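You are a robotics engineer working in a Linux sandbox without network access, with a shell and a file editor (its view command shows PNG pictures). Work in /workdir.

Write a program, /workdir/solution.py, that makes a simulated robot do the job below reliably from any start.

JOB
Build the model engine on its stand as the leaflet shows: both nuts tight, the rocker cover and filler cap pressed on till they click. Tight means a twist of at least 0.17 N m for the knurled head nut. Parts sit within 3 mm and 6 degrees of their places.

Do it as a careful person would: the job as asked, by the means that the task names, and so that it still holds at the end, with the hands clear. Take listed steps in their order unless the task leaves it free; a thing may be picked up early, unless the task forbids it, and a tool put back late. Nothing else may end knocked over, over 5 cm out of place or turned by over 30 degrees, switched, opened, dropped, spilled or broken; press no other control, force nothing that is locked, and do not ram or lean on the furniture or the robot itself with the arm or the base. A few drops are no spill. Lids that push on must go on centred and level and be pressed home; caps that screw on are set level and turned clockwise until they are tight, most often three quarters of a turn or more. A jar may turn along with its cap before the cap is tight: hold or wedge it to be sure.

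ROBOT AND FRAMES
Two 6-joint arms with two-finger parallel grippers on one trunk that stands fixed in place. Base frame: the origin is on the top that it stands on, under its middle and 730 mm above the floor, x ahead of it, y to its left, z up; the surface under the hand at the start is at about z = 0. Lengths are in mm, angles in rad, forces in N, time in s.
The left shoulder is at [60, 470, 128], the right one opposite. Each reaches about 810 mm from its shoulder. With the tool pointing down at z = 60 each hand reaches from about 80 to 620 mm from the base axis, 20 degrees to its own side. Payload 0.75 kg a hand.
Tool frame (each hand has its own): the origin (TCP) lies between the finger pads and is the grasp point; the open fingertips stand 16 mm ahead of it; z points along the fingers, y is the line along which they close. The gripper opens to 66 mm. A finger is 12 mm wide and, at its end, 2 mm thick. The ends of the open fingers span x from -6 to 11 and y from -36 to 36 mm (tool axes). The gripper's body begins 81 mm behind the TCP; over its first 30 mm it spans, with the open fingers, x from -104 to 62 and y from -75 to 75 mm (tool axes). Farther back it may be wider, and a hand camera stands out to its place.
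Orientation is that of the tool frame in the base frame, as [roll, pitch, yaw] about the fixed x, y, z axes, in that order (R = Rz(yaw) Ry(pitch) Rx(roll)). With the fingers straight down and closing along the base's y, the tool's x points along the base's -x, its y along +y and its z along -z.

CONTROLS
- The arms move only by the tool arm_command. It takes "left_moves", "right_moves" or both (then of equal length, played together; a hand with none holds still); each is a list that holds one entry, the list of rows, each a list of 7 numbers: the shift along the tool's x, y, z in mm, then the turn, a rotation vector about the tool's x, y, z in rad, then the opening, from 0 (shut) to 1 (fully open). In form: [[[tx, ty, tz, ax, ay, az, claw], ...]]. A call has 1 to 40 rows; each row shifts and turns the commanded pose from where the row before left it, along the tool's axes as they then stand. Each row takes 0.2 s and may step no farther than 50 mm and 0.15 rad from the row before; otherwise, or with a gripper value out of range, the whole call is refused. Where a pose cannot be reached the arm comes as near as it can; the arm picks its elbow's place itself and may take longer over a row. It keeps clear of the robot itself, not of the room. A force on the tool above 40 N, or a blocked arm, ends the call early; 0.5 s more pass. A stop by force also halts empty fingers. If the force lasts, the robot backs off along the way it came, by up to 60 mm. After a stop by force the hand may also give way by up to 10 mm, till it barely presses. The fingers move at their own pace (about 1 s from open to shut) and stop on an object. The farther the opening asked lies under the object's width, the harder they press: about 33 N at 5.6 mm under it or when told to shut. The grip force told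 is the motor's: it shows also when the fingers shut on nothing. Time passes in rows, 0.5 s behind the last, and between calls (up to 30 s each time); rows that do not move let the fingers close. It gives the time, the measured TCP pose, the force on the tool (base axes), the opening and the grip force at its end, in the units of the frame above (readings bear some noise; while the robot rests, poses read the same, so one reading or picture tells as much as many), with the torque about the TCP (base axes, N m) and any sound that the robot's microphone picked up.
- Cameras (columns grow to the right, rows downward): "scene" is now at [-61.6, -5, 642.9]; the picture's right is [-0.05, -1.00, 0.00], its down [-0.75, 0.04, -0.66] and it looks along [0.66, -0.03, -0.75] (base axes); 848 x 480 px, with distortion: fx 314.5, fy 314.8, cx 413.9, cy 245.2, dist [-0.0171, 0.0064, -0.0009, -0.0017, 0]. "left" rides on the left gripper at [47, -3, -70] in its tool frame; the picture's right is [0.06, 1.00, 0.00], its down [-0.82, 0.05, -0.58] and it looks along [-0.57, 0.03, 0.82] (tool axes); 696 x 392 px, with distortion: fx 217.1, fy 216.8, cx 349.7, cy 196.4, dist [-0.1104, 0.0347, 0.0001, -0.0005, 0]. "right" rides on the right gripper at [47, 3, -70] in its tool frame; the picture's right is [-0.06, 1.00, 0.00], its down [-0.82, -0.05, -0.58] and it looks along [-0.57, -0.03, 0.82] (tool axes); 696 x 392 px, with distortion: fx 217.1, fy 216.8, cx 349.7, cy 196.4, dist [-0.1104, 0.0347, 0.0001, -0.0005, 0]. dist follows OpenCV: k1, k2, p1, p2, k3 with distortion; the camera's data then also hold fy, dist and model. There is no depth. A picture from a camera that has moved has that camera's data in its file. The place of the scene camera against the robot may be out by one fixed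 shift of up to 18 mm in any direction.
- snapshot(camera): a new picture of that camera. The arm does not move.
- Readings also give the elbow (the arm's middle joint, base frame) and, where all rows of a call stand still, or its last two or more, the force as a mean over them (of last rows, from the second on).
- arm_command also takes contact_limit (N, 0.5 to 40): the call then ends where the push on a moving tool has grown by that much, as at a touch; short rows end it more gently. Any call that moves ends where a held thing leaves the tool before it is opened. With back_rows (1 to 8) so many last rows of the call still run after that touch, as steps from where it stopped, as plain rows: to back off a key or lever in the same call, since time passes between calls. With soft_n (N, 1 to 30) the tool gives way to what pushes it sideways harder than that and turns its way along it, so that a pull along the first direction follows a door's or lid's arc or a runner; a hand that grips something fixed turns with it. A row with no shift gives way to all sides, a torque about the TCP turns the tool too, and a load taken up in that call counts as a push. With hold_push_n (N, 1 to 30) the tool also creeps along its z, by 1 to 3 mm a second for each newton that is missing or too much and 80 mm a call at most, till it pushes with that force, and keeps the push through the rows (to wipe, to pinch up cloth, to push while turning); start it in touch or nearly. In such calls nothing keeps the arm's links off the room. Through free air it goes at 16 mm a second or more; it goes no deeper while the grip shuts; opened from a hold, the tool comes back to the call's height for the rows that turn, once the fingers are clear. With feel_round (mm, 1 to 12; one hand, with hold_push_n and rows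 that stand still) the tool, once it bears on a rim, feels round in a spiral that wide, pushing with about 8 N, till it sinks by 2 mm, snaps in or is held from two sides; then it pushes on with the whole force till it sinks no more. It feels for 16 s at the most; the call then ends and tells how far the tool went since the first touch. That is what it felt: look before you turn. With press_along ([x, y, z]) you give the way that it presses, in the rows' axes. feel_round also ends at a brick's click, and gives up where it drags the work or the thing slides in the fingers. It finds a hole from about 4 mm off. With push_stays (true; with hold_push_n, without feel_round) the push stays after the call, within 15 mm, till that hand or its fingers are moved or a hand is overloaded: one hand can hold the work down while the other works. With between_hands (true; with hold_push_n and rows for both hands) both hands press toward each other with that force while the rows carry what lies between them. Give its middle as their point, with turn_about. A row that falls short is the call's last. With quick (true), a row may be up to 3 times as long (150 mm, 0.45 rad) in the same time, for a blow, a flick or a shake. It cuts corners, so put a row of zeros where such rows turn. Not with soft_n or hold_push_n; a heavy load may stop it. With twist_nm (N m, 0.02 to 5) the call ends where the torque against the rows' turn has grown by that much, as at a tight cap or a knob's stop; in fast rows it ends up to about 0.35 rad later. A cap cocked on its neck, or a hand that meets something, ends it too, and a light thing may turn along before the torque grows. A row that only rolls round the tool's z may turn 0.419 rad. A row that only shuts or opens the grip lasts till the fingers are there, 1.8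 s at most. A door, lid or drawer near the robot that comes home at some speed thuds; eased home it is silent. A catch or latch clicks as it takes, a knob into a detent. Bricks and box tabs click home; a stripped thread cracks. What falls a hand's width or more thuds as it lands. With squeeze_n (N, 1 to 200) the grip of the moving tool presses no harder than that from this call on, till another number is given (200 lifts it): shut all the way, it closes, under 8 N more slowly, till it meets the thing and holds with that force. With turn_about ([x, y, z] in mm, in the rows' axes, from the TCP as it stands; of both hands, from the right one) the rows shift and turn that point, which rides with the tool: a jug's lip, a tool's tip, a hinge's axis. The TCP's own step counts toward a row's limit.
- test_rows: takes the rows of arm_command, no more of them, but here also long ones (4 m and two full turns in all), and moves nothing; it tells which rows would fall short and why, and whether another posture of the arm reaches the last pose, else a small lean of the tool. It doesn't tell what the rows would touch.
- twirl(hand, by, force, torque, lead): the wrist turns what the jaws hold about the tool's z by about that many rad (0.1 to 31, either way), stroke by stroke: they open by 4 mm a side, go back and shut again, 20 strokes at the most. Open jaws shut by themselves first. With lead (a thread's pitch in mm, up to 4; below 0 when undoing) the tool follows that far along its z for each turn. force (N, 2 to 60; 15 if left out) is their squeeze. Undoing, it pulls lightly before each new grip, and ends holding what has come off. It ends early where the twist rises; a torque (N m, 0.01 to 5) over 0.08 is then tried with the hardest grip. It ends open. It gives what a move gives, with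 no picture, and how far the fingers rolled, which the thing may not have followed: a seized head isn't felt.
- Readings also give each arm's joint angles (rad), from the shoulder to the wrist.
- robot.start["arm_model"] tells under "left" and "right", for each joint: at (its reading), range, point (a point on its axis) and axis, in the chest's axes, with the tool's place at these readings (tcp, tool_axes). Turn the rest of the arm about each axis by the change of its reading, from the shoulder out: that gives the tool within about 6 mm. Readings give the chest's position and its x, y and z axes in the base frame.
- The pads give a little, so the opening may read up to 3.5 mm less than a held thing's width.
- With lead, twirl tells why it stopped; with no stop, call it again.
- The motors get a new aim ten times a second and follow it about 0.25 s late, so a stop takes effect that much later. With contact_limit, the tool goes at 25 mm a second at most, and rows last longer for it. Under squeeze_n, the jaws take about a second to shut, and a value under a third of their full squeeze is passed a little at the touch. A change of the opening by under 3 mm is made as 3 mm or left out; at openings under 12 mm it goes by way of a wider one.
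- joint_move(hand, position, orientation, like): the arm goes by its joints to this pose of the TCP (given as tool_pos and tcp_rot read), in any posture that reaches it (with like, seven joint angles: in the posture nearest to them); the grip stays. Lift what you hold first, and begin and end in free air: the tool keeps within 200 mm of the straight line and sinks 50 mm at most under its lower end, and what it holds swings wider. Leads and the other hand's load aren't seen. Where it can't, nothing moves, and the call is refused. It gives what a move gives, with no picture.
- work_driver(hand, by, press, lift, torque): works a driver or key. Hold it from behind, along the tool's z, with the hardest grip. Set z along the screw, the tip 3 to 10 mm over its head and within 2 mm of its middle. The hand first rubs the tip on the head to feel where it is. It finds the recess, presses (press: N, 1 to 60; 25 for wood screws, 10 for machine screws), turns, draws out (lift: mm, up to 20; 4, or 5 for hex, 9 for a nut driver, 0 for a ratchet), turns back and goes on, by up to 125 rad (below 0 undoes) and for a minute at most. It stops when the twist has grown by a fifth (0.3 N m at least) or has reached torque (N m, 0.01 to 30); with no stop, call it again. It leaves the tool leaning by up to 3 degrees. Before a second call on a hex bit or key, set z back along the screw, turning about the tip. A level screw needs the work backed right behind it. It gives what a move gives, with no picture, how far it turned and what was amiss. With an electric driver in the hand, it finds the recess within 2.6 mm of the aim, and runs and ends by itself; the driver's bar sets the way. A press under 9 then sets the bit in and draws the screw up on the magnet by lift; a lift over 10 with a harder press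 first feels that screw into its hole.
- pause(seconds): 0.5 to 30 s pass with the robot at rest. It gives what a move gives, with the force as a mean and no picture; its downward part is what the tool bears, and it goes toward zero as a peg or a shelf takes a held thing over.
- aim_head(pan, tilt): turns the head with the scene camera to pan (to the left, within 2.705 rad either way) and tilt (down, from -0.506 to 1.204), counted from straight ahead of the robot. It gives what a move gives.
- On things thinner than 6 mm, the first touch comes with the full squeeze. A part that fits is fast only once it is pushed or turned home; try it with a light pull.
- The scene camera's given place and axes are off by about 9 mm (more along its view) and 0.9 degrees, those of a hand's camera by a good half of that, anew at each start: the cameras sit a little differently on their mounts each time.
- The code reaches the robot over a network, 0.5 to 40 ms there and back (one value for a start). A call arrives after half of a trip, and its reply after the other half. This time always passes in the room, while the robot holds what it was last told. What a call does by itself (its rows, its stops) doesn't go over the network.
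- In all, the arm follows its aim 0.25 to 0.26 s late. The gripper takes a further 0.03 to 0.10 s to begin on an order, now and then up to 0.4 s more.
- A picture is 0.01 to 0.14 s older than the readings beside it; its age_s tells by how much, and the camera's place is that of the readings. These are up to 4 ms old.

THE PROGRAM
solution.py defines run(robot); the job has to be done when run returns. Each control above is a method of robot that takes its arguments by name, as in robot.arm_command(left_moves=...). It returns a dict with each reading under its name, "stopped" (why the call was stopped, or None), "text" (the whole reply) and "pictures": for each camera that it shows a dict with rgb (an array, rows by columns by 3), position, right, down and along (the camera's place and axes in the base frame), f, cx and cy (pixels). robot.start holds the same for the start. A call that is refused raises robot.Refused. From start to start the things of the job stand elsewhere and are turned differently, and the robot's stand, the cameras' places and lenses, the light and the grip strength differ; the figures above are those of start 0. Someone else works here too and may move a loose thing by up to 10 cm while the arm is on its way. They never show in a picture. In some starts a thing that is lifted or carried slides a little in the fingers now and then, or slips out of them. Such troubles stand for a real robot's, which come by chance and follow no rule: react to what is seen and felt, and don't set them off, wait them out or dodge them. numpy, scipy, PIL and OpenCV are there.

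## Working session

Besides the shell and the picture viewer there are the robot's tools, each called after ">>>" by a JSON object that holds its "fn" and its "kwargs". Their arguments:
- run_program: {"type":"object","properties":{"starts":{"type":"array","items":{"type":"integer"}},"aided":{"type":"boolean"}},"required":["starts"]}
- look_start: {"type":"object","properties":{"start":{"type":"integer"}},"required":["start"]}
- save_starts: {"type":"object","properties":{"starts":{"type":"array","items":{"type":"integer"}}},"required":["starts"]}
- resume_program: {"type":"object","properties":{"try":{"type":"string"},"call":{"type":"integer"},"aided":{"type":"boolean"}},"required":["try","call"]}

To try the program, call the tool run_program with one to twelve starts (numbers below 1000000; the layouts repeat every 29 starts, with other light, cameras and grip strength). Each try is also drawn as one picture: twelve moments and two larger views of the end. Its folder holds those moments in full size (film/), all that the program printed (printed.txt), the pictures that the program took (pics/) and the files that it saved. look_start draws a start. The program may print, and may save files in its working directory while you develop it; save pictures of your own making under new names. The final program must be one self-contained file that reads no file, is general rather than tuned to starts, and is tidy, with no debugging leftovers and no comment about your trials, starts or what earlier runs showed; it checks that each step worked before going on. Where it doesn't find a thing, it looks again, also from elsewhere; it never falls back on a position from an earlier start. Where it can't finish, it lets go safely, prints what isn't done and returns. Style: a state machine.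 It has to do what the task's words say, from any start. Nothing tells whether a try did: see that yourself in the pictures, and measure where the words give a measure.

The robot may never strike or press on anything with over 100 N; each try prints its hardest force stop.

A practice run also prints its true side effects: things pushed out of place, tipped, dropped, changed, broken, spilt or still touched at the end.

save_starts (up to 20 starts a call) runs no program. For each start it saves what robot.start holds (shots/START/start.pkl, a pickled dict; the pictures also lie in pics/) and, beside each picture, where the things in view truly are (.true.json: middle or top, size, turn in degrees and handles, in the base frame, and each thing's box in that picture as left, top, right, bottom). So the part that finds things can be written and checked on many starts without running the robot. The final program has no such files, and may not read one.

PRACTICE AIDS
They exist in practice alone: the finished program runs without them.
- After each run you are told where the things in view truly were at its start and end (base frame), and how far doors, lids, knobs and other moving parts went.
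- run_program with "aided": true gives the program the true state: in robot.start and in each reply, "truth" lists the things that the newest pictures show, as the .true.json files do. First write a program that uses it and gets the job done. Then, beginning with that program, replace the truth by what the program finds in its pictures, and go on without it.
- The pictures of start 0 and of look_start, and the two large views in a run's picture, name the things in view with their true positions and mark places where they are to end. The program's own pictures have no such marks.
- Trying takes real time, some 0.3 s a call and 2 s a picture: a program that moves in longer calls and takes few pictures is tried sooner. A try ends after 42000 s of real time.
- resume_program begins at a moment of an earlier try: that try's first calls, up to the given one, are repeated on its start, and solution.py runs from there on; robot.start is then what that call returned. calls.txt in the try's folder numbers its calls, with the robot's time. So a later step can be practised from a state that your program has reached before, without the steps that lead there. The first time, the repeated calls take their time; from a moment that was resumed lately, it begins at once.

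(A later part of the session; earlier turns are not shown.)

```bash
cd /workdir && cat src/j_plan.py src/k_scout.py
```

```text
from i_finding import *
# ----------------------------------------------------------------------------
# Room for the hand, and ways through the air
# ----------------------------------------------------------------------------

PARKED = {'left': pose((270, 380, 230), DOWN), 'right': pose((300, -400, 230), DOWN)}


class Relief:
    """The height of everything on the table, in cells of 1 mm, widened by several margins."""

    CORNER, CELLS = np.array([-100.0, -700.0]), (850, 1400)
    MARGINS = (1, 3, 7, 14)
    CLUTTER, MAST = lattice((250, 400), (-700, 700), [150]), 55 * ring(12) + 700 * Z

    def __init__(self, world, *without, reserved=()):
        board = [lattice(*np.outer(BOARD_HALF, (-1, 1)), [BOARD_TOP]), self.CLUTTER] + FIXTURES.pieces()
        pieces = [apply(world.board.world, corners) for corners in board] + ROBOT.pieces() + [self.MAST, *reserved]
        pieces += [apply(part.world, corners) for part in {world.stand, world.leaflet, *world.present()} - {*without}
                   for corners in part.kind.shape.pieces()]
        heights = np.zeros(self.CELLS, np.int16)
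        for corners in sorted(pieces, key=lambda corners: corners[:, 2].max()):
            hull = cv2.convexHull((corners[:, 1::-1] - self.CORNER[::-1]).round().astype(np.int32))
            cv2.fillConvexPoly(heights, hull, round(corners[:, 2].max()))
        self.maps = [cv2.dilate(heights, cv2.getStructuringElement(cv2.MORPH_ELLIPSE, (2 * m + 1,) * 2))
                     for m in self.MARGINS]

    def cells(self, points):
        cells = np.clip((points[..., :2] - self.CORNER + 0.5).astype(int), 0, np.array(self.CELLS) - 1)
        return cells[..., 0], cells[..., 1]

    def room(self, points, shyness=1.0):
        """The widest margin that the points keep; shyness is the share of it that they need below them too."""
        cells = self.cells(points)
        for margin, heights in zip(self.MARGINS[::-1], self.maps[::-1]):
            if (points[..., 2] - shyness * margin > heights[cells] - 0.6).all():
                return margin
        return 0

    def clearance(self, points):
        """How far points lie from the nearest thing that stands on the board or the table."""
        return cv2.distanceTransform((self.maps[0] <= BOARD_TOP).astype(np.uint8), cv2.DIST_L2, 5)[self.cells(points)]


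def awkwardness(arm, relief, tool, rise, points):
    """A cost for working at a pose and coming to it from above; infinite where that can't be done."""
    if tool[2, 2] > -0.6 or abs(tool[2, 1]) > 0.35:
        return np.inf
    strain = arm.strain(pose(rise * Z) @ tool)
    if strain > 1:
        return np.inf
    strain = max(strain, arm.strain(tool))
    room = relief.room(apply(tool, points) + 3 * Z, np.clip((TIP - points[:, 2] - 8) / 40, 0, 1))
    if strain > 1 or not room:
        return np.inf
    return 2 * strain ** 2 + 3 / room + 0.1 * abs(arm.tool.motors_for(tool)[5]) + 3 * abs(tool[2, 1])


def lifted(arm, tool, height=0):
    """The pose raised to a height, and drawn in towards the shoulder as far as it takes to reach it."""
    tool = pose(max(height - tool[2, 3], 0) * Z) @ tool
    wrist = apply(tool, -arm.linkage.links[2] * Z) - arm.linkage.shoulder
    beyond = length(wrist[:2]) - np.sqrt(max((arm.WRIST_REACH - 0.5) ** 2 - wrist[2] ** 2, 0))
    return pose(-max(beyond, 0) * unit(wrist * (1, 1, 0))) @ tool


def air_way(arm, relief, goal, points):
    """Motor angles that go up as far as needed, across and down to the goal."""
    here, best = arm.tool.world, None
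    lowest = min(here[2, 3], goal[2, 3], 300)
    if length((goal - here)[:2, 3]) > 40:
        lowest = max(lowest, 80 - (points @ here[2, :3]).min())
    for height in np.arange(lowest, 330, 25):
        up, over = lifted(arm, here, height), lifted(arm, goal, height)
        shares = np.linspace(0, 1, 6)
        rise = [arm.tool.motors_for(blend(here, up, s)) for s in shares]
        fall = [arm.tool.motors_for(blend(over, goal, s)) for s in shares]
        way = np.vstack([rise[:-1], np.linspace(rise[-1], fall[0], 50), fall[1:]])
        tools = np.array([arm.tool.world_at(q) for q in way])
        rooms = [relief.room(apply(tool, points)) for tool in tools[5:-5]]
        cost = np.mean(1 / (np.array(rooms) + 0.01)) + height / 5000
        if best is None or cost < best[0]:
            best = cost, way, tools
        if min(rooms) == relief.MARGINS[-1]:
            break
    _, way, tools = best
    steps = np.array([twist_of(inverse(a) @ b) for a, b in zip(tools, tools[1:])])
    rows = np.r_[0, np.cumsum(np.maximum(length(steps[:, :3]) / 40, length(steps[:, 3:]) / 0.13) + 1e-6)]
    ticks = np.arange(int(rows[-1]) + 3)
    ticks = np.cumsum(np.minimum(np.minimum(ticks + 1, ticks[::-1] + 0.4), 2.4))
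    return np.array([np.interp(ticks / ticks[-1] * rows[-1], rows, q) for q in way.T]).T


def fly(world, arm, goal):
    """Takes a hand, with what it holds, through the air to a pose."""
    held = next((part for part in world.present() if part.parent is arm.tool), None)
    points = hand_points(round(max(arm.width, arm.opening)))
    if held:
        points = np.vstack([points, apply(held.local, held.kind.shape.filling(10))])
    arm.follow(air_way(arm, Relief(world, held), goal, points), 1)


def park(world, but=None):
    for arm in world.arms:
        if arm is not but and length((arm.tool.world - PARKED[arm.side])[:3, 3]) > 45:
            fly(world, arm, PARKED[arm.side])


def viewpoint(world, place, lowest=85, unlike=(), subject=None):
    """An arm and a pose from which its camera sees a place from close by, and not from where it was seen before."""
    options, relief = [], Relief(world)
    screens = [(part.kind.shape, inverse(part.world)) for part in world.present()
               if part is not subject and length(part.middle - place) < 160]
    around = place + 12 * ring(6)
    for arm in world.arms:
        for turn, lean, height in lattice((0, -50, 50, -100, 100, -140, 140), (0, 20, 35), lowest + np.r_[0, 30, 80]):
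            axes = rot(bearing(place - arm.linkage.shoulder) * Z) @ rot(-lean * DEG * Y) @ rot(turn * DEG * Z) @ DOWN
            tool = lifted(arm, pose(place + height * Z - axes @ (-0.15 * height, 0, height) * (1, 1, 0), axes))
            eye = (tool @ arm.camera.local)[:3, 3]
            cost = awkwardness(arm, relief, tool, 0, hand_points(WIDEST) + 15 * Z) + length(eye - place) / 50
            cost += lean / 60 + length((tool - arm.tool.world)[:3, 3]) / 700 + abs(turn) / 300
            cost += sum(3 * shape.hides(apply(into, around), apply(into, eye), 0).mean() for shape, into in screens)
            cost += sum(5 * max(0.7 - length(unit(eye - place) - unit(old - place)), 0) for old in unlike)
            options.append((cost, arm, tool))
    options.sort(key=lambda option: option[0])
    return next(((arm, tool) for cost, arm, tool in options if cost < np.inf and arm.may_go(tool)), (None, None))


def visit(world, place, *focus, **how):
    """Looks at a place with a hand's camera; gives nothing where none can get there."""
    arm, tool = viewpoint(world, place, **how)
    if arm:
        park(world, arm)
        arm.opening = WIDEST
        fly(world, arm, tool)
        return world.look(arm, *focus)


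# ----------------------------------------------------------------------------
# Planning how to take a part and where to put it
# ----------------------------------------------------------------------------


@dataclass(eq=False)
class Grasp:
    tool: np.ndarray    # the tool's pose in the part's frame
    cost: float


def grasps_of(kind, leans):
    """The hand leans about the line of closing; beyond 30 degrees it takes a part by the very tips."""
    grasps = []
    for lean in np.multiply(leans, DEG):
        depth = (kind.pinch - kind.lowest - 5 * abs(np.sin(lean))) / np.cos(lean) if abs(lean) < 31 * DEG else 5.0
        tool = pose(kind.pinch * Z, DOWN @ rot(lean * Y)) @ pose((-2.5, 0, depth - TIP))
        grasps.append(Grasp(tool, 3 * abs(lean)))
    return grasps


def opening_for(kind):
    return min(kind.width + (10 if kind.name == 'head' else 14), WIDEST)


@dataclass
class Move:
    """A part's way from one pose to another in one grip."""
    cost: float = np.inf
    part: Part = None
    arm: Arm = None
    grasp: Grasp = None
    start: np.ndarray = None
    goal: np.ndarray = None
    mounts: bool = False


def cheapest(moves):
    return min([Move(), *moves], key=lambda move: move.cost)


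class Planner:
    def __init__(self, world, part, seat=None):
        self.world, self.part, self.kind, self.seat = world, part, part.kind, seat
        self.relief = Relief(world, part)
        self.grasps = grasps_of(part.kind, (0, 10, -10, 20, -20, 30, -30) + (40, -40) * (part.kind.ways == 2))

    def easiest(self, arm, grasp, choices, opening, rise):
        """Of some poses of the part, each with a cost of its own, the easiest in a grasp."""
        best = np.inf, None
        for cost, place in choices:
            if cost + 0.25 < best[0]:
                cost += awkwardness(arm, self.relief, place @ grasp.tool, rise, hand_points(opening))
                if cost < best[0] and arm.may_go(place @ grasp.tool):
                    best = cost, place
        return best

    def takings(self, start, grasps):
        """The ways to pick the part up from a pose."""
        if self.kind.ways == ROUND and abs(start[2, 2]) < 0.99:
            start = start @ spin(bearing(start[2]))
        choices = [(0, start @ turn) for turn in self.kind.alike]
        for arm, grasp in product(self.world.arms, grasps):
            cost, place = self.easiest(arm, grasp, choices, opening_for(self.kind), 40)
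            if cost < np.inf:
                yield Move(cost, self.part, arm, grasp, place)

    @cached_property
    def mountings(self):
        kind = self.kind
        choices = [(0, self.seat @ pose(kind.rest * Z) @ turn) for turn in kind.alike]
        return {(arm, grasp): self.easiest(arm, grasp, choices, kind.width + 7, kind.depth - kind.rest + 13)
                for arm, grasp in product(self.world.arms, self.grasps)}

    def direct(self, start):
        moves = []
        for move in self.takings(start, self.grasps):
            cost, goal = self.mountings[move.arm, move.grasp]
            moves.append(replace(move, cost=move.cost + cost + move.grasp.cost, goal=goal, mounts=True))
        return cheapest(moves)

    def free_places(self, reserved):
        places, relief = apply(self.world.board.world, BOARD_GRID), Relief(self.world, self.part, reserved=reserved)
        to_edge = (BOARD_HALF - np.abs(BOARD_GRID[:, :2])).min(1)
        room, chosen = np.minimum(relief.clearance(places), to_edge + 10) - self.kind.size, []
        while len(chosen) < 8 and room.max() > (28 if len(chosen) > 3 else 8):
            chosen.append(places[room.argmax()])
            room[length(places - chosen[-1]) < 75] = 0
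        return chosen

    def resting(self, place, tilt):
        """The part's poses at a place, with a tilt, for all headings."""
        axes = rot(tilt * Y)
        tilted = pose(-(self.kind.shape.corners @ axes.T)[:, 2].min() * Z - axes[0, 2] * self.kind.pinch * X, axes)
        return [pose(place) @ spin(heading * DEG) @ tilted for heading in range(0, 360, 15)]

    def set_down(self, takings, choices):
        choices, best = sorted(choices, key=lambda choice: choice[0]), Move()
        for move in takings:
            if move.cost < best.cost:
                cost, goal = self.easiest(move.arm, move.grasp, choices, opening_for(self.kind), 40)
                if goal is not None:
                    cost += sum(4 * (1 + (end @ move.grasp.tool)[2, 2]) for end in (move.start, goal))
                    best = cheapest([best, replace(move, cost=move.cost + cost, goal=goal)])
        return best

    def detour(self, *reserved):
        """A move that stands the part up where it can be mounted from, or else lays it where it can be stood up."""
        kind, places = self.kind, self.free_places(reserved)
        round_grasps = grasps_of(kind, np.arange(-180, 180, 7.5))
        takings = list(self.takings(self.part.world, round_grasps if kind.ways == ROUND else self.grasps))
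        foot = length(kind.shape.corners[kind.shape.corners[:, 2] < 1, :2]).min()
        slack = min(0.35 * np.arctan2(foot, kind.height / 2), 15 * DEG)
        upright = []
        for place in places:
            onward = self.direct(pose(place) @ spin(bearing(self.seat[:3, 0]))).cost
            for share in (0, 0.5, -0.5, 1, -1) if kind.ways == ROUND else [0]:
                upright += [(onward + 1.5 * abs(share) + length(place - self.part.middle) / 600, goal)
                            for goal in self.resting(place, share * slack)]
        move = self.set_down(takings, upright)
        if move.cost < 9 or kind.ways != ROUND:
            return move
        halfway = grasps_of(kind, (45, -45))
        lying = [(2 * cheapest(self.takings(goal, halfway)).cost, goal) for place in places
                 for goal in self.resting(place, 90 * DEG)]
        laid = self.set_down(takings, lying + [(cost, goal @ spin(np.pi)) for cost, goal in lying])
        return cheapest([move, replace(laid, cost=laid.cost + 6)])

    def next_move(self):
        if tilt_of(self.part.world) < 7 * DEG:
            move = self.direct(self.part.world)
            if move.cost < 6 or self.kind.name in ('gasket', 'radiator'):
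                return move
            return cheapest([move, self.detour()])
        return self.detour()


FINGERTIP = np.array([2.5, WIDEST / 2 + 2, TIP])


def piston_push(world, mouth):
    """An arm, its axes and the fingertip with which it can go down a bore."""
    relief, options = Relief(world), []
    for arm, side, lean, heading in product(world.arms, (-1, 1), (0, 12, -12), range(0, 360, 15)):
        tip, axes = FINGERTIP * (1, side, 1), mouth[:3, :3] @ rot(heading * DEG * Z) @ DOWN @ rot(lean * DEG * Y)
        tool = pose(mouth[:3, 3] - axes @ tip, axes)
        travel = twist_of(inverse(arm.tool.world) @ tool)
        cost = awkwardness(arm, relief, tool, 30, hand_points(WIDEST)) + abs(lean) / 10
        options.append((cost + length(travel[:3]) / 400 + length(travel[3:]) / 8, arm, axes, tip))
    cost, arm, axes, tip = min(options, key=lambda option: option[0])
    return arm if cost < np.inf else None, axes, tip


def over_nut(seat, roll):
    """The tool's pose for turning a nut, with the fingertips about as high as the valve gear."""
    return seat @ pose((6 + TIP) * Z) @ spin(roll) @ pose(NIL, DOWN)


def outward(arm, seat):
    return bearing(seat[:3, 3] - arm.linkage.shoulder) - bearing(seat[:3, 0])


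def turning_strain(arm, seat):
    return arm.strain(pose(10 * Z) @ over_nut(seat, outward(arm, seat)))


class StandPlanner:
    """Plans a small shift of the stand, where the large parts and the nuts could not be reached on it otherwise."""

    SHIFTS, TURNS = np.vstack([r * ring(24) for r in (20, 30, 42, 60, 80)]), (0, 12, -12, 24, -24, 36, -36)
    BULK, SUPPORTS = STAND.shape.filling(10), np.vstack([0.9 * STAND.shape.corners[:8:2], NIL])

    def __init__(self, world):
        self.world, self.start, self.needs = world, world.stand.world, []
        self.small = [part for part in world.present() if part.kind.ways == ROUND]
        self.relief = Relief(world, world.stand, *self.small)
        for part in world.present():
            if part.kind.host == 'stand' and part.kind.ways != ROUND:
                planner, over = Planner(world, part), pose(part.kind.seats[0]) @ pose((part.kind.depth + 15) * Z)
                self.needs.append([(move.arm, over @ turn @ move.grasp.tool) for turn in part.kind.alike
                                   for move in planner.takings(part.world, planner.grasps)])

    def strain(self, place):
        nuts = [min(turning_strain(arm, place @ pose((x, 0, HEAD_TOP))) for arm in self.world.arms) for x in STUDS]
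        return max(nuts + [min(arm.strain(place @ tool) for arm, tool in need) for need in self.needs if need])

    def stays_level(self, place):
        """Neither its feet nor its middle may come up to the board's edge, from either side."""
        before, after = (np.array([self.world.edge_near(point)[1] for point in apply(end, self.SUPPORTS)])
                         for end in (self.start, place))
        return (after * np.sign(before) > np.minimum(np.abs(before), (12, 12, 12, 12, 40)) - 1).all()

    def swept(self, place):
        return np.vstack([apply(blend(self.start, place, share), self.BULK) for share in (0.5, 1)])

    def in_the_way(self, place):
        swept = self.swept(place)[:, None, :2]
        return [part for part in self.small if length(part.middle - place[:3, 3]) < 200
                and length(swept - apply(part.world, part.kind.shape.corners)[:, :2]).min() < 9]

    def next_move(self, bearable):
        """The shift, or first the move of a small part that is in its way; none while the strain is bearable."""
        world, now, choices = self.world, self.strain(self.start), []
        if now < bearable:
            return Move()
        for shift, turn in product(self.SHIFTS, self.TURNS):
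            goal = pose(self.start[:3, 3] + shift, rot(turn * DEG * Z) @ self.start[:3, :3])
            room = self.stays_level(goal) and self.relief.room(self.swept(goal) + 6 * Z, 0)
            if room >= 7 and (after := self.strain(goal)) < min(now - 0.1, 0.9):
                choices.append((4 * after ** 2 + length(shift) / 40 + abs(turn) / 25 + 7 / room
                                + 3 * (len(self.in_the_way(goal)) + (length(shift) > 45) + (abs(turn) > 25)), goal))
        planner = Planner(world, world.stand)
        planner.relief = Relief(world)
        takings = list(planner.takings(self.start, planner.grasps))
        planner.relief = self.relief
        move = planner.set_down(takings, choices)
        if move.arm and (obstacles := self.in_the_way(move.goal)):
            return Planner(world, obstacles[0], move.goal @ pose(STUD_TOP * Z)).detour(self.swept(move.goal))
        return move
from j_plan import *
# ----------------------------------------------------------------------------
# Looking about: the survey, the arms' calibration, and the search for parts
# ----------------------------------------------------------------------------


@dataclass(eq=False)
class Lead:
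    """Something unexplained, and from where it was seen."""
    strength: float
    place: np.ndarray
    eye: np.ndarray

    def as_top_of(self, kind):
        """Where a tall part's middle is, if its top was all that showed."""
        ray = self.eye - self.place
        return self.place + ray / ray[2] * (BOARD_TOP + kind.height - self.place[2]) - kind.height / 2 * Z


class Scout:
    def __init__(self, world):
        self.world, self.leads, self.blanks = world, [], []
        self.unseen = np.ones(CELLS.shape[:2], np.float32)

    def missing(self, large=False):
        parts = [part for part in [self.world.stand] + self.world.parts if not part.found]
        return list(dict.fromkeys(part.kind for part in parts if not large or part.kind.ways != ROUND))

    def adopt(self, view, sighting):
        world = self.world
        part = next(part for part in [world.stand] + world.parts if part.kind is sighting.kind and not part.found)
        sigma = sighting.sigma
        if np.ptp(world.floor_at(apply(sighting.world, 1.2 * part.kind.shape.corners))):
            sigma = np.hypot(sigma, spread(3 if part.kind.ways == ROUND else 1.5, (1.2, 1.2, 0)))
        if enter(view, part, sighting.world, sigma):
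            into = inverse(part.world)
            self.leads = [lead for lead in self.leads if not part.kind.shape.hides(
                apply(into, [lead.place + 15 * unit(lead.place - lead.eye)]), apply(into, lead.eye), 6)[0]]
        return part

    def survey(self, pan):
        """Finds the board, the leaflet and the large parts with the scene camera."""
        world = self.world
        world.robot.aim_head(pan=pan, tilt=1.0)
        data = world.robot.snapshot(camera='scene')['pictures']['scene']
        world.scene.put(GROUND, camera_pose(data), spread((9, 9, 11), 0.85))
        view = View(world, world.scene, data)
        if not (view.track(world.board) if world.board.found else find_board(view)):
            return
        world.leaflet.put(world.board, pose((178, 0, 0)), spread((10, 25, 1), (0.1, 1, 1.5)))
        for part in world.present() + [world.leaflet]:
            if part.kind.ways != ROUND:
                view.track(part)
        for kind in sorted(self.missing(True), key=lambda kind: -kind.size):
            finder, sightings = Finder(view), []
            for _, place in finder.spots(np.clip(0.7 * kind.size, 28, 50))[:14]:
                sightings += finder.sight([kind], place)
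                if any(sighting.merit > 0.75 for sighting in sightings):
                    break
            best = max(sightings, key=lambda sighting: sighting.merit, default=None)
            if best and best.merit > 0.42:
                self.adopt(view, best)

    def calibrate(self, arm):
        """Learns an arm's errors by looking at known parts in several postures; tells in how many it saw them."""
        world, shoulder, seen = self.world, arm.linkage.shoulder, 0
        near = min((part for part in world.present() if part.name in ('stand', 'block', 'head')),
                   key=lambda part: length(part.middle - shoulder))
        for part, turn, lean, height in ((near, -70, 0, 150), (near, 60, 0, 135), (world.stand, 100, 25, 190),
                                         (world.stand, 0, 20, 190), (world.stand, -100, 25, 190)):
            out = unit((part.middle - shoulder) * (1, 1, 0))
            axes = rot(bearing(out) * Z) @ rot(-lean * DEG * Y) @ rot(turn * DEG * Z) @ DOWN
            place = part.middle * (1, 1, 0) + height * (Z - 0.7 * np.tan(lean * DEG) * out)
            fly(world, arm, lifted(arm, pose(place, axes)))
            seen += any(fit.good for fit in world.look(arm, (part, SHIFTED)).fits.values())
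            if not turn:
                world.check_mount(arm, world.robot.snapshot(camera=arm.side)['pictures'][arm.side])
        return seen

    def note(self, finder):
        """Keeps what a picture leaves unexplained, and what it shows to be bare."""
        self.unseen *= 1 - finder.bare() * (0.6 if finder.view.camera is self.world.scene else 0.9)
        for strength, place in finder.spots(20):
            if all(length(place - old) > 18 for old in self.blanks + [lead.place for lead in self.leads]):
                self.leads.append(Lead(strength, place, finder.eye[:3, 3]))

    def search(self, most):
        """Inspects so many places at most, till no part is missing."""
        park(self.world)
        self.leads, self.blanks = [], []
        self.unseen[:] = 1
        self.note(Finder(self.world.look(None, (self.world.board, None))))
        for _ in range(most):
            if self.missing():
                self.inspect(self.next_lead())

    def next_lead(self):
        """The nearest clear lead; failing that, the place that has been seen least."""
        world = self.world
        clear = [lead for lead in self.leads if lead.strength > 0.2]
        if clear:
            return max(clear, key=lambda lead: lead.place[1] + 300 * min(lead.strength, 0.35))
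        cells = apply(world.board.world, CELLS)
        beyond = np.maximum((np.abs(CELLS[..., :2]) - BOARD_HALF).max(2), 0)
        chance = self.unseen * (Relief(world).clearance(cells) > 8) * np.exp(-(beyond / 70) ** 2)
        chance = cv2.GaussianBlur(chance, (0, 0), 12 / CELL)
        faint = max(self.leads, key=lambda lead: lead.strength, default=None)
        if faint and faint.strength > 0.25 * chance.max():
            return faint
        place = cells[np.unravel_index(chance.argmax(), chance.shape)]
        return Lead(0, place, place + Z)

    def inspect(self, lead):
        """Looks at a place, from several sides where in doubt, and adopts the missing part that is there."""
        world, place, finders, guesses, best = self.world, lead.place, [], [], None
        self.leads = [other for other in self.leads if length(other.place - place) > 10]
        self.unseen[length(apply(world.board.world, CELLS) - place) < 20] *= 0.3
        crowded = any(length(other.place - place) < 90 and other.strength > 0.2 for other in self.leads)
        tallest = max(kind.height for kind in self.missing())
        for least, margin in ((0.55, 0.12), (0.36, 0.06), (0.33, 0)):
            lowest = 55 if best and best.kind.height < 40 and not crowded else max(85, tallest + 25)
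            view = visit(world, place, (world.board, None), lowest=lowest, unlike=[old.eye[:3, 3] for old in finders])
            if not view:
                break
            finder = Finder(view)
            finders.append(finder)
            spots = [spot for _, spot in finder.spots(20) if length(spot - place) < 25]
            guesses += ranked(finder.sight(self.missing(), spots[0] if spots else place))[:5]
            for kind in self.missing():
                if kind.height > 40 and all(guess.merit < 0.45 for guess in guesses):
                    guesses += [guess for guess in finder.sight([kind], lead.as_top_of(kind)) if guess.merit > 0.36]
            guesses = ranked([agreed(finders, guess) for guess in guesses]) if finders[1:] else best_first(guesses)
            if not guesses or (guesses[0].merit < 0.3 and not spots):
                break
            best = guesses[0]
            rivals = [guess.merit for guess in guesses if length(guess.middle - best.middle) < 15
                      and (guess.kind is not best.kind or guess.world[:3, 2] @ best.world[:3, 2] < 0.85)]
            print('   sight', [(g.kind.name, round(tilt_of(g.world) / DEG), round(float(g.merit), 2)) for g in guesses[:4]])  # DEBUG
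            if best.merit >= max(least, max(rivals, default=0) + margin) and (best.sigma is LEVEL or finders[1:]):
                if self.adopt(view, best).found:
                    return self.note(Finder(view))
            if best.merit > 0.36:
                place = np.r_[best.middle[:2], place[2]]
        self.blanks.append(lead.place)
        for finder in finders[:1]:
            self.note(finder)


def agreed(finders, guess):
    """A sighting as several pictures rate it together."""
    verdicts = [finder.judge(guess, 3) for finder in finders]
    return replace(verdicts[-1], merit=np.mean([verdict.merit for verdict in verdicts]),
                   span=sum(verdict.span for verdict in verdicts))
```

```bash
cd /workdir && cat dev/harness.py dev/x_job.py dev/stub.sh dev/brief.sh dev/lg.sh dev/sub.py; ls runs/028_start42; cat runs/028_start42/printed.txt | head -30
```

```text
import sys,pickle,time,os,traceback,glob
import numpy as np
sys.path[:0]=['/workdir/src']
import h_world as hw
np.set_printoptions(suppress=True,linewidth=220,precision=1)
class Rec:
    def __init__(s,robot,n=0):
        s._r=robot;s.Refused=robot.Refused;s.n=n;s.calls=[];s.views=[];s.truth=robot.start.get('truth') or [];s.start={k:v for k,v in robot.start.items() if k!='truth'};s.clock=robot.start.get('clock',0);s.t0=time.time()
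    def __getattr__(s,name):
        if name.startswith('_'): raise AttributeError(name)
        def f(**k):
            s.n+=1;t0=time.time()
            try: r=dict(getattr(s._r,name)(**k))
            except s.Refused as e: print(f'  [{s.n}] REFUSED',name,e);raise
            t=r.pop('truth',None)
            if t and name=='snapshot': s.truth=t
            s.clock=r.get('clock',s.clock);s.calls.append((s.n,name,k,{a:b for a,b in r.items() if a!='pictures'},t,time.time()-t0))
            extra={a:b for a,b in r.items() if not a.startswith(('left','right','chest','head','clock','text','pictures','stopped','stops so','taken','every row'))}
            if r.get('stopped') or extra: print(f'  [{s.n}] {name}',r.get('stopped'),extra)
            return r
        return f
    def __reduce__(s): return (current,())
REC=[None]
def current(): return REC[0]
_vi=hw.View.__init__
def vi(self,world,camera,data):
    _vi(self,world,camera,data);r=REC[0]
    if r is not None:
        flush();r.last=(r.n,'scene' if camera is world.scene else [a.side for a in world.arms if a.camera is camera][0],self)
def flush():
    r=REC[0];l=r.__dict__.pop('last',None)
    if l: r.views.append((l[0],l[1],[(p.name,f.outline.pixels.astype('f4'),getattr(f,'hits',None),f.share,f.surprise,f.relative,getattr(f,'good',None)) for p,f in l[2].fits.items() if f.count>=14],l[2].camera.world))
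hw.View.__init__=vi
def fits(v): return ' '.join(f'{p.name[-6:]}:{f.count},{f.share:.2f},{f.surprise:.1f}'+('' if getattr(f,'good',1) else '!') for p,f in v.fits.items() if f.count>=14)
def checkpoint(obj): os.makedirs('ck',exist_ok=True);pickle.dump(obj,open(f'ck/{REC[0].n}.pkl','wb'))
def main(robot,body,resume=None):
    sys.stdout=open('log.txt','w',buffering=1);r=REC[0]=Rec(robot,resume[1] if resume else 0)
    try: body(r,pickle.load(open(f'/workdir/runs/{resume[0]}/ck/{resume[1]}.pkl','rb')) if resume else None)
    except Exception: traceback.print_exc(file=sys.stdout);print('CRASH',file=sys.__stdout__)
    flush();pickle.dump((r.calls,r.views),open('rec.pkl','wb'));print('END',r.n,r.clock,round(time.time()-r.t0),round(time.process_time()))
from harness import *
from m_job import *
import harness,m_job
from mech import tname,tpose
def truth(p):
    r=REC[0];c=p.middle;ts=[t for t in r.truth if tname(t['name'])==p.name]
    me=f"me {apply(p.world,(-8*(p.name=='stand'),3.5*(p.name=='head'),p.kind.height/2))} z{p.world[2,3]:.1f} y{bearing(p.world[:3,0])/DEG:.1f} T{tilt_of(p.world)/DEG:.1f}"
    if not ts: return me
    t=min(ts,key=lambda t:length(t['centre']-c));return me+f" | true {t['centre']} {t['foot_top_z']} y{t['yaw']} T{t['tilt']}"
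_look=World.look
def look(s,arm,*focus):
    v=_look(s,arm,*focus);print(f'  [{REC[0].n}] look {arm.side[0] if arm else "s"}',fits(v));return v
World.look=look
_adopt=Scout.adopt
def adopt(s,v,b):
    p=_adopt(s,v,b);print(f'  ADOPT {p.name} {b.merit:.2f}',p.found,truth(p));return p
Scout.adopt=adopt
_insp=Scout.inspect
def inspect(s,place): print('  inspect',place.place);return _insp(s,place)
Scout.inspect=inspect
STOP=[None]
def wrapped(name):
    f=getattr(Job,name)
    def g(s):
        r=REC[0];h=s.handling
        if r.calls and r.calls[-1][1] in('snapshot','arm_command','pause','test_rows'): checkpoint((s,name))
        print(f'== [{r.n}] t={r.clock:.0f} real={time.time()-r.t0:.0f} {name.upper()}',s.steps[0][0].name if s.steps else '',truth(h.part) if h else '')
        if name=='pick': m=h.move;print(f'   move {h.part.name} {m.arm.side} cost {m.cost:.1f} mounts {m.mounts} lean {[round(180-tilt_of(e@m.grasp.tool)/DEG) for e in (m.start,m.goal)]} goal {m.goal[:3,3]} T{tilt_of(m.goal)/DEG:.0f}')
        if STOP[0] and STOP[0](s,name): print('STOPPED BY TEST');return None
        return f(s)
    g.__name__=name;setattr(Job,name,g)
for n in 'survey calibrate search choose pick drag set_down insert push screw tighten check recover finish review'.split():
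    if hasattr(Job,n): wrapped(n)
def relink(job):
    K={k.name:k for k in KINDS+[STAND,BOARD,LEAFLET]};w=job.world
    for p in w.parts+[w.stand,w.board,w.leaflet]: p.kind=K[p.name]
    for m in w.belief.members:
        if isinstance(getattr(m,'parent',None),Ground): m.parent=GROUND
    al=[(k,s) for k in KINDS for s in k.seats];job.steps=al[len(al)-len(job.steps):]
    if job.handling: job.handling.kind=job.handling.part.kind
    fresh=Job.__new__(Job)
    for k,v in getattr(Job,'DEV_DEFAULTS',{}).items(): job.__dict__.setdefault(k,v)
def body(robot,obj):
    job,name=obj or (Job(robot),'survey')
    if obj: relink(job)
    job.run(getattr(job,name))
    print('LEFT',[k.name for k,_ in job.steps],job.trouble,file=sys.__stdout__)
#!/bin/bash
# stub.sh [RUN CALL] ; env STOP='expr using job,name'
{ echo "import sys; sys.path[:0]=['/workdir/dev']"; echo "import harness,x_job"
[ -n "$STOP" ] && echo "x_job.STOP[0]=lambda job,name: $STOP"
if [ -n "$1" ]; then echo "def run(robot): harness.main(robot,x_job.body,resume=('$1',$2))"; else echo "def run(robot): harness.main(robot,x_job.body)"; fi; } > /workdir/solution.py
#!/bin/bash
# brief.sh RUN : one line per part
python3 - "$1" <<'P'
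import sys,re
L=open(f'/workdir/runs/{sys.argv[1]}/log.txt').read().split('\n');out=[];cur='';ns=0
def flush():
    global cur
    if cur: out.append(cur)
    cur=''
for l in L:
    l=re.sub(r' +',' ',l).replace('[ ','[')
    m=re.match(r'== \[(\d+)\] t=(\d+) real=\d+ (\w+) ?(.*?)( me .*)?$',l)
    if m:
        n,t,s,k=m.group(1,2,3,4)
        if s=='PICK': flush();cur=f'[{n}] {k.strip()[-7:]}'
        elif s in('SEARCH','RECOVER','DRAG','SET_DOWN','FINISH','REVIEW'): cur+=f' {s}[{n},t{t}]'
        elif s=='SCREW': cur+='.'
        continue
    if l.startswith(' move'): m=re.search(r'(left|right) cost (\S+) mounts (\w+) lean (\[.*?\])',l);cur+=f' {m[1][0]}{m[2]} {m[4].replace(" ","")} '
    elif l.startswith(' align'): cur+='a'
    elif l.startswith(' rim'): cur+=' RIM'+l.split()[1]+' '
    elif l.startswith(' end'): cur+=l.replace(' 0. ]',']').replace(' -0. ]',']')
    elif l.startswith(' share'): cur+=' |'+l[7:]
    elif l.startswith(' seated'):
        v=[abs(float(x)) for x in l[l.index('[')+1:-1].split()]
        if max(v)>1.5 and not cur.endswith(l[l.index('['):]): cur+=l[l.index('['):]
    elif 'nut miss' in l: cur+=','
    elif l.startswith(' tighten'): cur+=' T'+''.join(l.split()[-4:])
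    elif l.startswith(' inspect'): cur+='i'
    elif l.startswith(' ADOPT'): cur+='+'
    elif l.startswith('Setback'): cur+=' !!'+l[9:70]
    elif 'heard' in l: cur+=' '+re.search(r"'heard': '(.*?)'",l)[1].upper()
    elif 'stopped in' in l: cur+=' STOP'+l.split()[0]+l.split(':')[1][:22]
    elif l.startswith(('END','Traceback','Given','STOPPED','The eng')) or 'Error' in l: flush();out.append(l)
flush();print('\n'.join(out))
P
#!/bin/bash
# lg.sh RUN FROMCALL [TOCALL] [v]: log lines between calls (without look lines unless v)
awk -v a=$2 -v b=${3:-99999} -v v=$4 'match($0,/\[[0-9]+\]/){n=substr($0,RSTART+1,RLENGTH-2)+0} n>=a&&n<=b&&(v!=""||$0!~/\] look/)' /workdir/runs/$1/log.txt | sed 's/\.0,/,/g; s/\.0\]/]/g; s/  */ /g' | cut -c1-175
import re
def path(p): return '/workdir/src/'+p+'.py' if '/' not in p else p
def sub(p,a,b,n=1):
    p=path(p);s=open(p).read();assert a in s,(p,a);open(p,'w').write(s.replace(a,b) if n==0 else s.replace(a,b,n))
def redef(p,name,new,nth=0):
    """replace a def/class (by name) with new text ('' deletes)"""
    p=path(p);L=open(p).read().split('\n');i=[i for i,l in enumerate(L) if re.match(rf'\s*(def|class) {name}\b',l)][nth];ind=len(L[i])-len(L[i].lstrip());j=i+1
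    while j<len(L) and (not L[j].strip() or len(L[j])-len(L[j].lstrip())>ind): j+=1
    if new:
        while not L[j-1].strip(): j-=1
    L[i:j]=new.strip('\n').split('\n') if new else [];open(p,'w').write('\n'.join(L).rstrip('\n')+'\n')
calls.txt
ck
film
film.png
log.txt
pics
printed.txt
rec.pkl
solution.py
LEFT [] 
```

```bash
cd /workdir && cat src/h_world.py src/i_finding.py
```

```text
from g_arm import *
# ----------------------------------------------------------------------------
# The world: where the parts are believed to be, kept up to date by looking
# ----------------------------------------------------------------------------


NUDGED, SHIFTED = spread((3, 3, 0.3), (0.2, 0.2, 2)), spread((30, 30, 0.5), (0.3, 0.3, 10))
ROLLED = spread((4, 4, 1), (1, 1, 4))


class Part(Frame):
    def __init__(self, belief, kind):
        super().__init__(belief)
        self.kind, self.name = kind, kind.name
        self.found = self.mounted = False
        self.oversize = Oversize(belief, 0.25 / np.ptp(kind.shape.rows[:, :3], axis=0).max())

    def seen_from(self, camera):
        """The pose at which its shape should show, and its twist for a change of each state."""
        relative, slope = self.belief.between(camera, self)
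        nearer = inverse(relative)[:3, 3] - self.kind.height / 2 * Z
        slope[:3, self.oversize.slots] += nearer[:, None]
        return relative @ pose(self.oversize.share * nearer), slope

    @property
    def shape(self):
        return self.mounted and self.kind.sunk or self.kind.shape_at(self.world)

    @property
    def middle(self):
        return apply(self.world, self.kind.height / 2 * Z)

    @property
    def level(self):
        """The axes in which it has leeway: level ones while it rests on the table."""
        return pose(self.kind.height / 2 * Z, self.world[:3, :3].T) if self.parent is GROUND else np.eye(4)

    @property
    def held(self):
        return isinstance(self.parent, TrueTool)


class View:
    """A picture with the camera that took it."""

    def __init__(self, world, camera, data):
        self.world, self.camera, self.picture = world, camera, Picture(data)
        self.fits = {}
        into = inverse(camera.world)
        for arm in world.arms:
            tool = into @ arm.tool.world
            pieces = [apply(tool, finger_points(arm.width, side)) for side in (-1, 1)]
            if arm.camera is not camera:
                pieces += [apply(tool, corners) for corners in PALM.pieces()]
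                joints = apply(into, arm.linkage.chain(arm.motors)[1])
                pieces += [(joints[i:i + 2, None] + lattice(*[(-28, 28)] * 3)).reshape(-1, 3) for i in (1, 2)]
            for corners in pieces:
                self.picture.paint(self.picture.blocked, corners, 4)

    def others(self, part):
        into = inverse(self.camera.world)
        open_host = part.parent if part and part.kind.sunk else None
        return [(other.shape, into @ other.world, 1.0) for other in self.world.present()
                if other not in (part, open_host)]

    def match(self, part, leeway=None):
        """Fits a part where it is believed to be, with more leeway if it may have moved."""
        relative, slope = part.seen_from(self.camera)
        loose = adjoint(part.level) * (0 if leeway is None else leeway)
        doubt = slope @ part.belief.cover @ slope.T + loose @ loose.T
        fit = self.fits[part] = best_fit(self.picture, part.shape, relative, doubt, self.others(part))
        return fit

    def shows(self, part):
        return part in self.fits and self.fits[part].good

    def track(self, part, leeway=None, need=0.4):
        """Takes in where a part shows, and tells whether it did."""
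        fit, moved = self.match(part), False
        if leeway is not None and fit.count >= Fit.FEWEST and (fit.share < 0.7 or fit.surprise > 4):
            loose = self.match(part, leeway)
            if loose.share > (1.0 if fit.surprise > 4.5 else 1.15) * fit.share:
                fit, moved = loose, True
        self.fits[part] = fit
        fit.good = bool(fit.share > need + 0.1 * (fit.surprise > 4.5))
        if not fit.good:
            return False
        belief = self.world.belief
        if moved:
            part.loosen(leeway, part.level)
        if fit.surprise > 4.5:
            belief.cover[part.slots, part.slots] += np.outer(fit.shift, fit.shift) / 4
            self.camera.loosen(spread(0.05, 0.03))
            self.camera.parent.relax()
        belief.update(part.seen_from(self.camera)[1], fit.weight, fit.pull)
        return True


class World:
    def __init__(self, robot):
        self.robot, self.belief = robot, Belief()
        self.arms = [Arm(robot, side, self.belief) for side in ('left', 'right')]
        self.scene, self.whites = Frame(self.belief), {}
        self.board, self.leaflet, self.stand = (Part(self.belief, kind) for kind in (BOARD, LEAFLET, STAND))
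        self.parts = [Part(self.belief, kind) for kind in KINDS for _ in kind.seats]
        for arm in self.arms:
            self.check_mount(arm, robot.start['pictures'][arm.side])

    def present(self):
        return [part for part in [self.stand] + self.parts if part.found or part.mounted]

    def named(self, name):
        return next(part for part in [self.stand] + self.parts if part.name == name)

    def check_mount(self, arm, data):
        """Learns how a hand camera really sits from where its own fingers show."""
        relative, slope = self.belief.between(arm.camera, arm.tool)
        fit = best_fit(Picture(data), fingers_shape(arm.width), relative, slope @ self.belief.cover @ slope.T, ())
        if fit.share > 0.6:
            self.belief.update(slope, fit.weight, fit.pull)
        return fit.share > 0.6

    def view(self, arm=None):
        name = arm.side if arm else 'scene'
        data = self.robot.snapshot(camera=name)['pictures'][name]
        if arm:
            arm.stands_at(camera_pose(data) @ inverse(arm.mount))
        return View(self, arm.camera if arm else self.scene, data)

    def look(self, arm, *focus):
        """Takes a picture, and takes in the parts in focus, each with its leeway, and then the large ones nearby."""
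        view = self.view(arm)
        for part, leeway in focus:
            view.track(part, leeway)
        for part in self.present():
            near = arm is None or length(part.middle - view.camera.world[:3, 3]) < 300
            if near and part.kind.ways != ROUND and not part.held and part not in view.fits:
                view.track(part, None, 0.5)
        return view

    def floor_at(self, place):
        return BOARD_TOP * (np.abs(apply(inverse(self.board.world), place)[..., :2]) < BOARD_HALF).all(-1)

    def edge_near(self, place):
        """The way out over the board's nearest edge, and how far beyond it a place lies."""
        local = apply(inverse(self.board.world), place)[:2]
        beyond = np.abs(local) - BOARD_HALF
        return self.board.world[:3, beyond.argmax()] * np.sign(local[beyond.argmax()]), beyond.max()
from h_world import *
# ----------------------------------------------------------------------------
# Finding the board and the parts without knowing where they are
# ----------------------------------------------------------------------------

GASKET_RISERS = 8.5
BOARD_GRID = lattice(np.arange(-150, 151, 10), np.arange(-370, 371, 10), [BOARD_TOP])
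CELL = 2.0
CELLS = lattice(np.arange(-280, 261, CELL), np.arange(-490, 491, CELL), [14]).reshape(-1, 491, 3)
LEVEL, LYING, LOOSE = spread((20, 20, 0.4), (0.2, 0.2, 8)), spread((1.5, 20, 20), (12, 2, 0.1)), spread((20, 20, 3), 8)


def find_board(view):
    """The board is the grey rectangle that has the green table all round it."""
    picture, board = view.picture, view.world.board
    into = inverse(view.camera.world)
    xs, ys = np.arange(60, 680, 4), np.arange(-600, 560, 4)
    colour = sample(picture.rgb, picture.project(apply(into, lattice(xs, ys, [BOARD_TOP]))).reshape(len(xs), -1, 2))
    green = colour @ np.float32([-0.5, 1, -0.5]) / (colour.sum(2) + 20)
    green = np.clip(green, *np.percentile(green, (25, 75)))
    best = []
    for turn in np.arange(-12, 13) * DEG:
        cells = apply(spin(-turn), lattice(np.arange(-220, 221, 4), np.arange(-420, 421, 4), [0]))
        outside = (np.abs(cells[:, :2]) - BOARD_HALF).max(1).reshape(111, -1)
        pattern = np.sign(outside) * (np.abs(outside) < 22)
        pattern -= np.abs(pattern) * pattern.sum() / np.abs(pattern).sum()
        _, score, _, (j, i) = cv2.minMaxLoc(cv2.matchTemplate(green.astype('f4'), pattern.astype('f4'), cv2.TM_CCORR))
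        best.append((score, turn, xs[i] + 220, ys[j] + 420))
    _, turn, x, y = max(best)
    return enter(view, board, pose((x, y, 0)) @ spin(turn), spread((20, 20, 0.1), (0.01, 0.01, 3)))


def enter(view, part, seen, sigma):
    """Puts a part into the belief at the pose where a picture shows it."""
    belief = view.world.belief
    part.put(GROUND, seen, sigma)
    part.mounted = False
    relative, slope = part.seen_from(view.camera)
    fit = view.fits[part] = Fit(view.picture, part.shape, relative, slope @ belief.cover @ slope.T, relative,
                                view.others(part), (4, 3, 2, 1.5))
    part.found = bool(fit.share > 0.3)
    if part.found:
        belief.update(slope, fit.weight, fit.pull)
    return part.found


@dataclass
class Sighting:
    merit: float
    kind: Kind
    world: np.ndarray
    sigma: np.ndarray
    odds: float
    span: float = 0.0   # how many pixels of edge it explains

    @property
    def middle(self):
        return apply(self.world, self.kind.height / 2 * Z)


class Finder:
    """Explains the sharp edges in a picture that belong to nothing known as missing parts."""

    def __init__(self, view):
        self.view, self.world, self.picture, self.eye = view, view.world, view.picture, view.camera.world
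        world, picture, board = self.world, self.picture, self.world.board.world
        self.into, self.others = inverse(self.eye), view.others(None)
        grid = apply(self.into @ board, BOARD_GRID)
        grid = grid[picture.shows(grid)]
        if len(grid) > 300:
            world.whites[view.camera] = np.median(sample(picture.rgb, picture.project(grid)[None])[0], 0) + 1
        self.white = world.whites.get(view.camera, np.full(3, 100.0))
        self.scale = picture.focal[0] / (1.15 * self.eye[2, 3])
        self.known = picture.blocked.copy()
        pieces = [apply(board, corners) for corners in FIXTURES.pieces()] + ROBOT.pieces()
        pieces += [apply(board, lattice((x - 3, x + 3), (y - 3, y + 3), (0, BOARD_TOP)))
                   for x, y in BOARD_HALF * lattice((-1, 1), (-1, 1))]
        for corners in pieces:
            picture.paint(self.known, apply(self.into, corners), round(2.4 + 2 * self.scale))
        for part in world.present():
            self.explain(part)
        self.cells = apply(board, CELLS)
        seen = apply(self.into, self.cells)
        behind = inverse(world.leaflet.world)
        self.pixels = picture.project(seen)
        self.shown = picture.shows(seen) & (length(seen) < 1.7 * self.eye[2, 3] + 20)
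        self.shown[self.shown] = ~LEAFLET.shape.hides(apply(behind, self.cells[self.shown]),
                                                      apply(behind, self.eye[:3, 3]), 2 + 3 / self.scale)

    def explain(self, part):
        for corners in part.shape.pieces():
            self.picture.paint(self.known, apply(self.into @ part.world, corners), round(2.4 + 3 * self.scale))

    def bare(self):
        """The cells of the table that this picture shows."""
        return self.shown & (sample(self.known, self.pixels, cv2.INTER_NEAREST) == 0)

    def spots(self, size):
        """Places round which unexplained edges run in all directions, the clearest first."""
        gx, gy = self.picture.slope(1)
        xx, xy, yy = ((a * b).sum(2) for a, b in ((gx, gx), (gx, gy), (gy, gy)))
        sharp = np.sqrt(xx + yy) + 1e-6
        weight = np.clip(sharp - max(0.15, 3 * np.median(sharp)), 0, 1) / sharp ** 2 * (self.known == 0)
        xx, xy, yy = (cv2.GaussianBlur(sample(weight * t, self.pixels) * self.bare(), (0, 0), 0.45 * size / CELL)
                      for t in (xx, xy, yy))
        odd, spots = (xx + yy - np.hypot(xx - yy, 2 * xy)) * np.sqrt(self.scale), []
        peaks = odd * (odd == cv2.dilate(odd, np.ones((7, 7))))
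        while len(spots) < 40 and peaks.max() > 0.06:
            column, row = cv2.minMaxLoc(peaks)[3]
            spots.append((float(peaks.max()), self.cells[row, column]))
            cv2.circle(peaks, (column, row), round(size / CELL), 0, -1)
        return spots

    def on_level(self, pixel, height):
        """Where the ray through a pixel meets a level plane."""
        ray = self.eye[:3, :3] @ self.picture.rays(pixel)[0]
        return self.eye[:3, 3] + ray * (height - self.eye[2, 3]) / min(ray[2], -0.01)

    def attitudes(self, kind, place):
        """The ways in which a part may rest near a place: axes, how firmly they are known, and how likely."""
        headings = [0] if kind.ways == ROUND else np.arange(0, 360 / kind.ways, 7.5) * DEG
        ways = [(rot(heading * Z), LEVEL, 1.0) for heading in headings]
        out, beyond = self.world.edge_near(place)
        if kind.ways == ROUND:
            for heading in np.arange(0, 360, 20) * DEG:
                toppled = np.cos(heading) > 0.7 and beyond > 0
                ways += [(rot((bearing(out) + heading) * Z) @ rot(90 * DEG * Y), LYING, 0.98 if toppled else 0.88)]
            ways += [(rot(np.pi * Y), LEVEL, 0.9)]
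        if abs(beyond) < kind.size + 8 and kind.height < 20 and kind.name != 'gasket':
            tilts = (12, 26, 40, 54) if kind.ways == ROUND else (8, 18)
            ways += [(rot(tilt * DEG * cross(Z, out)) @ rot((bearing(out) + heading) * Z), LOOSE, 0.93)
                     for tilt in tilts for heading in headings]
        return ways

    def rested(self, kind, axes, pixel):
        """The pose with these axes that rests on the board or the table, with its middle at a pixel."""
        bulk = (kind.shape.corners - kind.height / 2 * Z) @ axes.T
        height, slanted = BOARD_TOP / 2 - bulk[:, 2].min(), 0.03 < abs(axes[2, 2]) < 0.998
        for _ in range(2):
            under = self.world.floor_at(self.on_level(pixel, height) + bulk * (1 if slanted else 0.5))
            height = (under - bulk[:, 2]).max() + {'gasket': GASKET_RISERS, 'stand': FEET}.get(kind.name, 0)
        return pose(self.on_level(pixel, height), axes) @ pose(-kind.height / 2 * Z)

    def tint_match(self, kind, relative):
        """How well the colours at a pose are those of a kind, from 0 to 1."""
        paints = kind.shape_at(self.eye @ relative).paints
        points = apply(relative, paints[:, :3])
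        shown = ((unit(points) * (paints[:, 3:6] @ relative[:3, :3].T)).sum(1) < -0.25) & self.picture.shows(points)
        if not shown.any():
            return 0.7
        colour = sample(self.picture.rgb, self.picture.project(points[shown])[None])[0] / self.white + 0.01
        chroma, tint = colour / colour.sum(1)[:, None] - 1 / 3, paints[shown, 6:]
        alike = np.exp(-(length(unit(chroma) - unit(tint)) / 0.5) ** 2)
        alike *= np.clip(length(chroma) / (0.35 * length(tint) + 1e-9), 0, 1)
        alike = np.where(tint.any(1), alike, np.exp(-(length(chroma) / 0.08) ** 2))
        return np.maximum(alike, 0.7 * ((colour * self.white).min(1) > 200)).mean()

    def rib_match(self, kind, ribs, relative):
        """Tells the ends of a lying part apart: 1 where the shade changes more at its ribs than at the other end."""
        if ribs is None:
            return 1.0
        facing = 6.5 * apply(spin(bearing(inverse(relative)[:3, 3])), ring(18)[np.arange(-2, 3)])
        low, high = (sample(self.picture.rgb, self.picture.project(apply(relative, facing + heights[:, None, None] * Z)))
                     for heights in np.r_[ribs, kind.height - ribs] + [[-0.8], [0.8]])
        here, there = np.abs(high - low).reshape(2, -1).mean(1) + 2
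        return min(1.0, here / (1.6 * there))

    def judge(self, guess, turning=10):
        """Draws a guessed sighting onto the picture, turning it by about so many degrees at most, and rates it."""
        kind, start = guess.kind, self.into @ guess.world
        shape = kind.shape_at(guess.world)
        doubt = np.diag(np.minimum(np.hypot(guess.sigma, spread(2, 0.7)), spread(5, turning)) ** 2)
        fit = Fit(self.picture, shape, start, doubt, start, self.others, (4, 3, 3, 2, 1.5))
        if not fit.share:
            return replace(guess, merit=0.0, span=0.0)
        whole = fit.count / fit.outline.facing
        looks = self.tint_match(kind, fit.relative) * self.rib_match(kind, shape.ribs, fit.relative)
        turn = rotvec(start[:3, :3].T @ fit.relative[:3, :3]) * (guess.sigma[3:] > 3 * DEG)
        middle = self.picture.project(apply(fit.relative, kind.height / 2 * Z))
        gaps = np.minimum(length(np.diff(fit.outline.pixels, axis=0)), 2.5 * fit.outline.scale[1:])
        return replace(guess, merit=fit.share * guess.odds * np.sqrt(looks * whole), span=gaps @ fit.hits[1:],
                       world=self.rested(kind, guess.world[:3, :3] @ rot(turn), middle))

    def sight(self, kinds, place):
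        """The best explanations of what shows at a place."""
        trials, sightings = [], []
        pixel = self.picture.project(apply(self.into, place))
        scale = self.picture.focal[0] / length(place - self.eye[:3, 3])
        for kind in kinds:
            radius = (0.8 * max(kind.size, kind.height / 2) + 8) * scale
            step = max(2.0, 2 * scale, radius / 14)
            shifts = lattice(*[np.arange(-radius, radius + 1, step)] * 2)
            shifts = shifts[length(shifts) <= 1.05 * radius]
            for axes, sigma, odds in self.attitudes(kind, place):
                outline = Outline(self.picture, kind.shape_at(axes), self.into @ self.rested(kind, axes, pixel), ())
                if len(outline.points) >= 30:
                    pick = np.unique(np.linspace(0, len(outline.points) - 1, 50).astype(int))
                    scores = outline.scores(outline.pixels[pick] + shifts[:, None], pick, round(step / 2))
                    guess = self.rested(kind, axes, pixel + shifts[scores.argmax()])
                    tint = 0.2 + 0.8 * np.sqrt(self.tint_match(kind, self.into @ guess))
                    trials.append(Sighting(scores.max() * odds * tint, kind, guess, sigma, odds))
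        trials = best_first(trials)
        for kind in kinds:
            sightings += [self.judge(trial) for trial in [trial for trial in trials if trial.kind is kind][:6]
                          if trial.merit > max(0.6 * trials[0].merit, 0.15)]
        return sightings


def best_first(sightings):
    return sorted(sightings, key=lambda sighting: -sighting.merit)


def ranked(sightings):
    """The best first, where those that explain less of the picture than others count for less."""
    most = max([sighting.span for sighting in sightings], default=0) + 1e-6
    return best_first(replace(sighting, merit=sighting.merit * np.sqrt(sighting.span / most)) for sighting in sightings)
```

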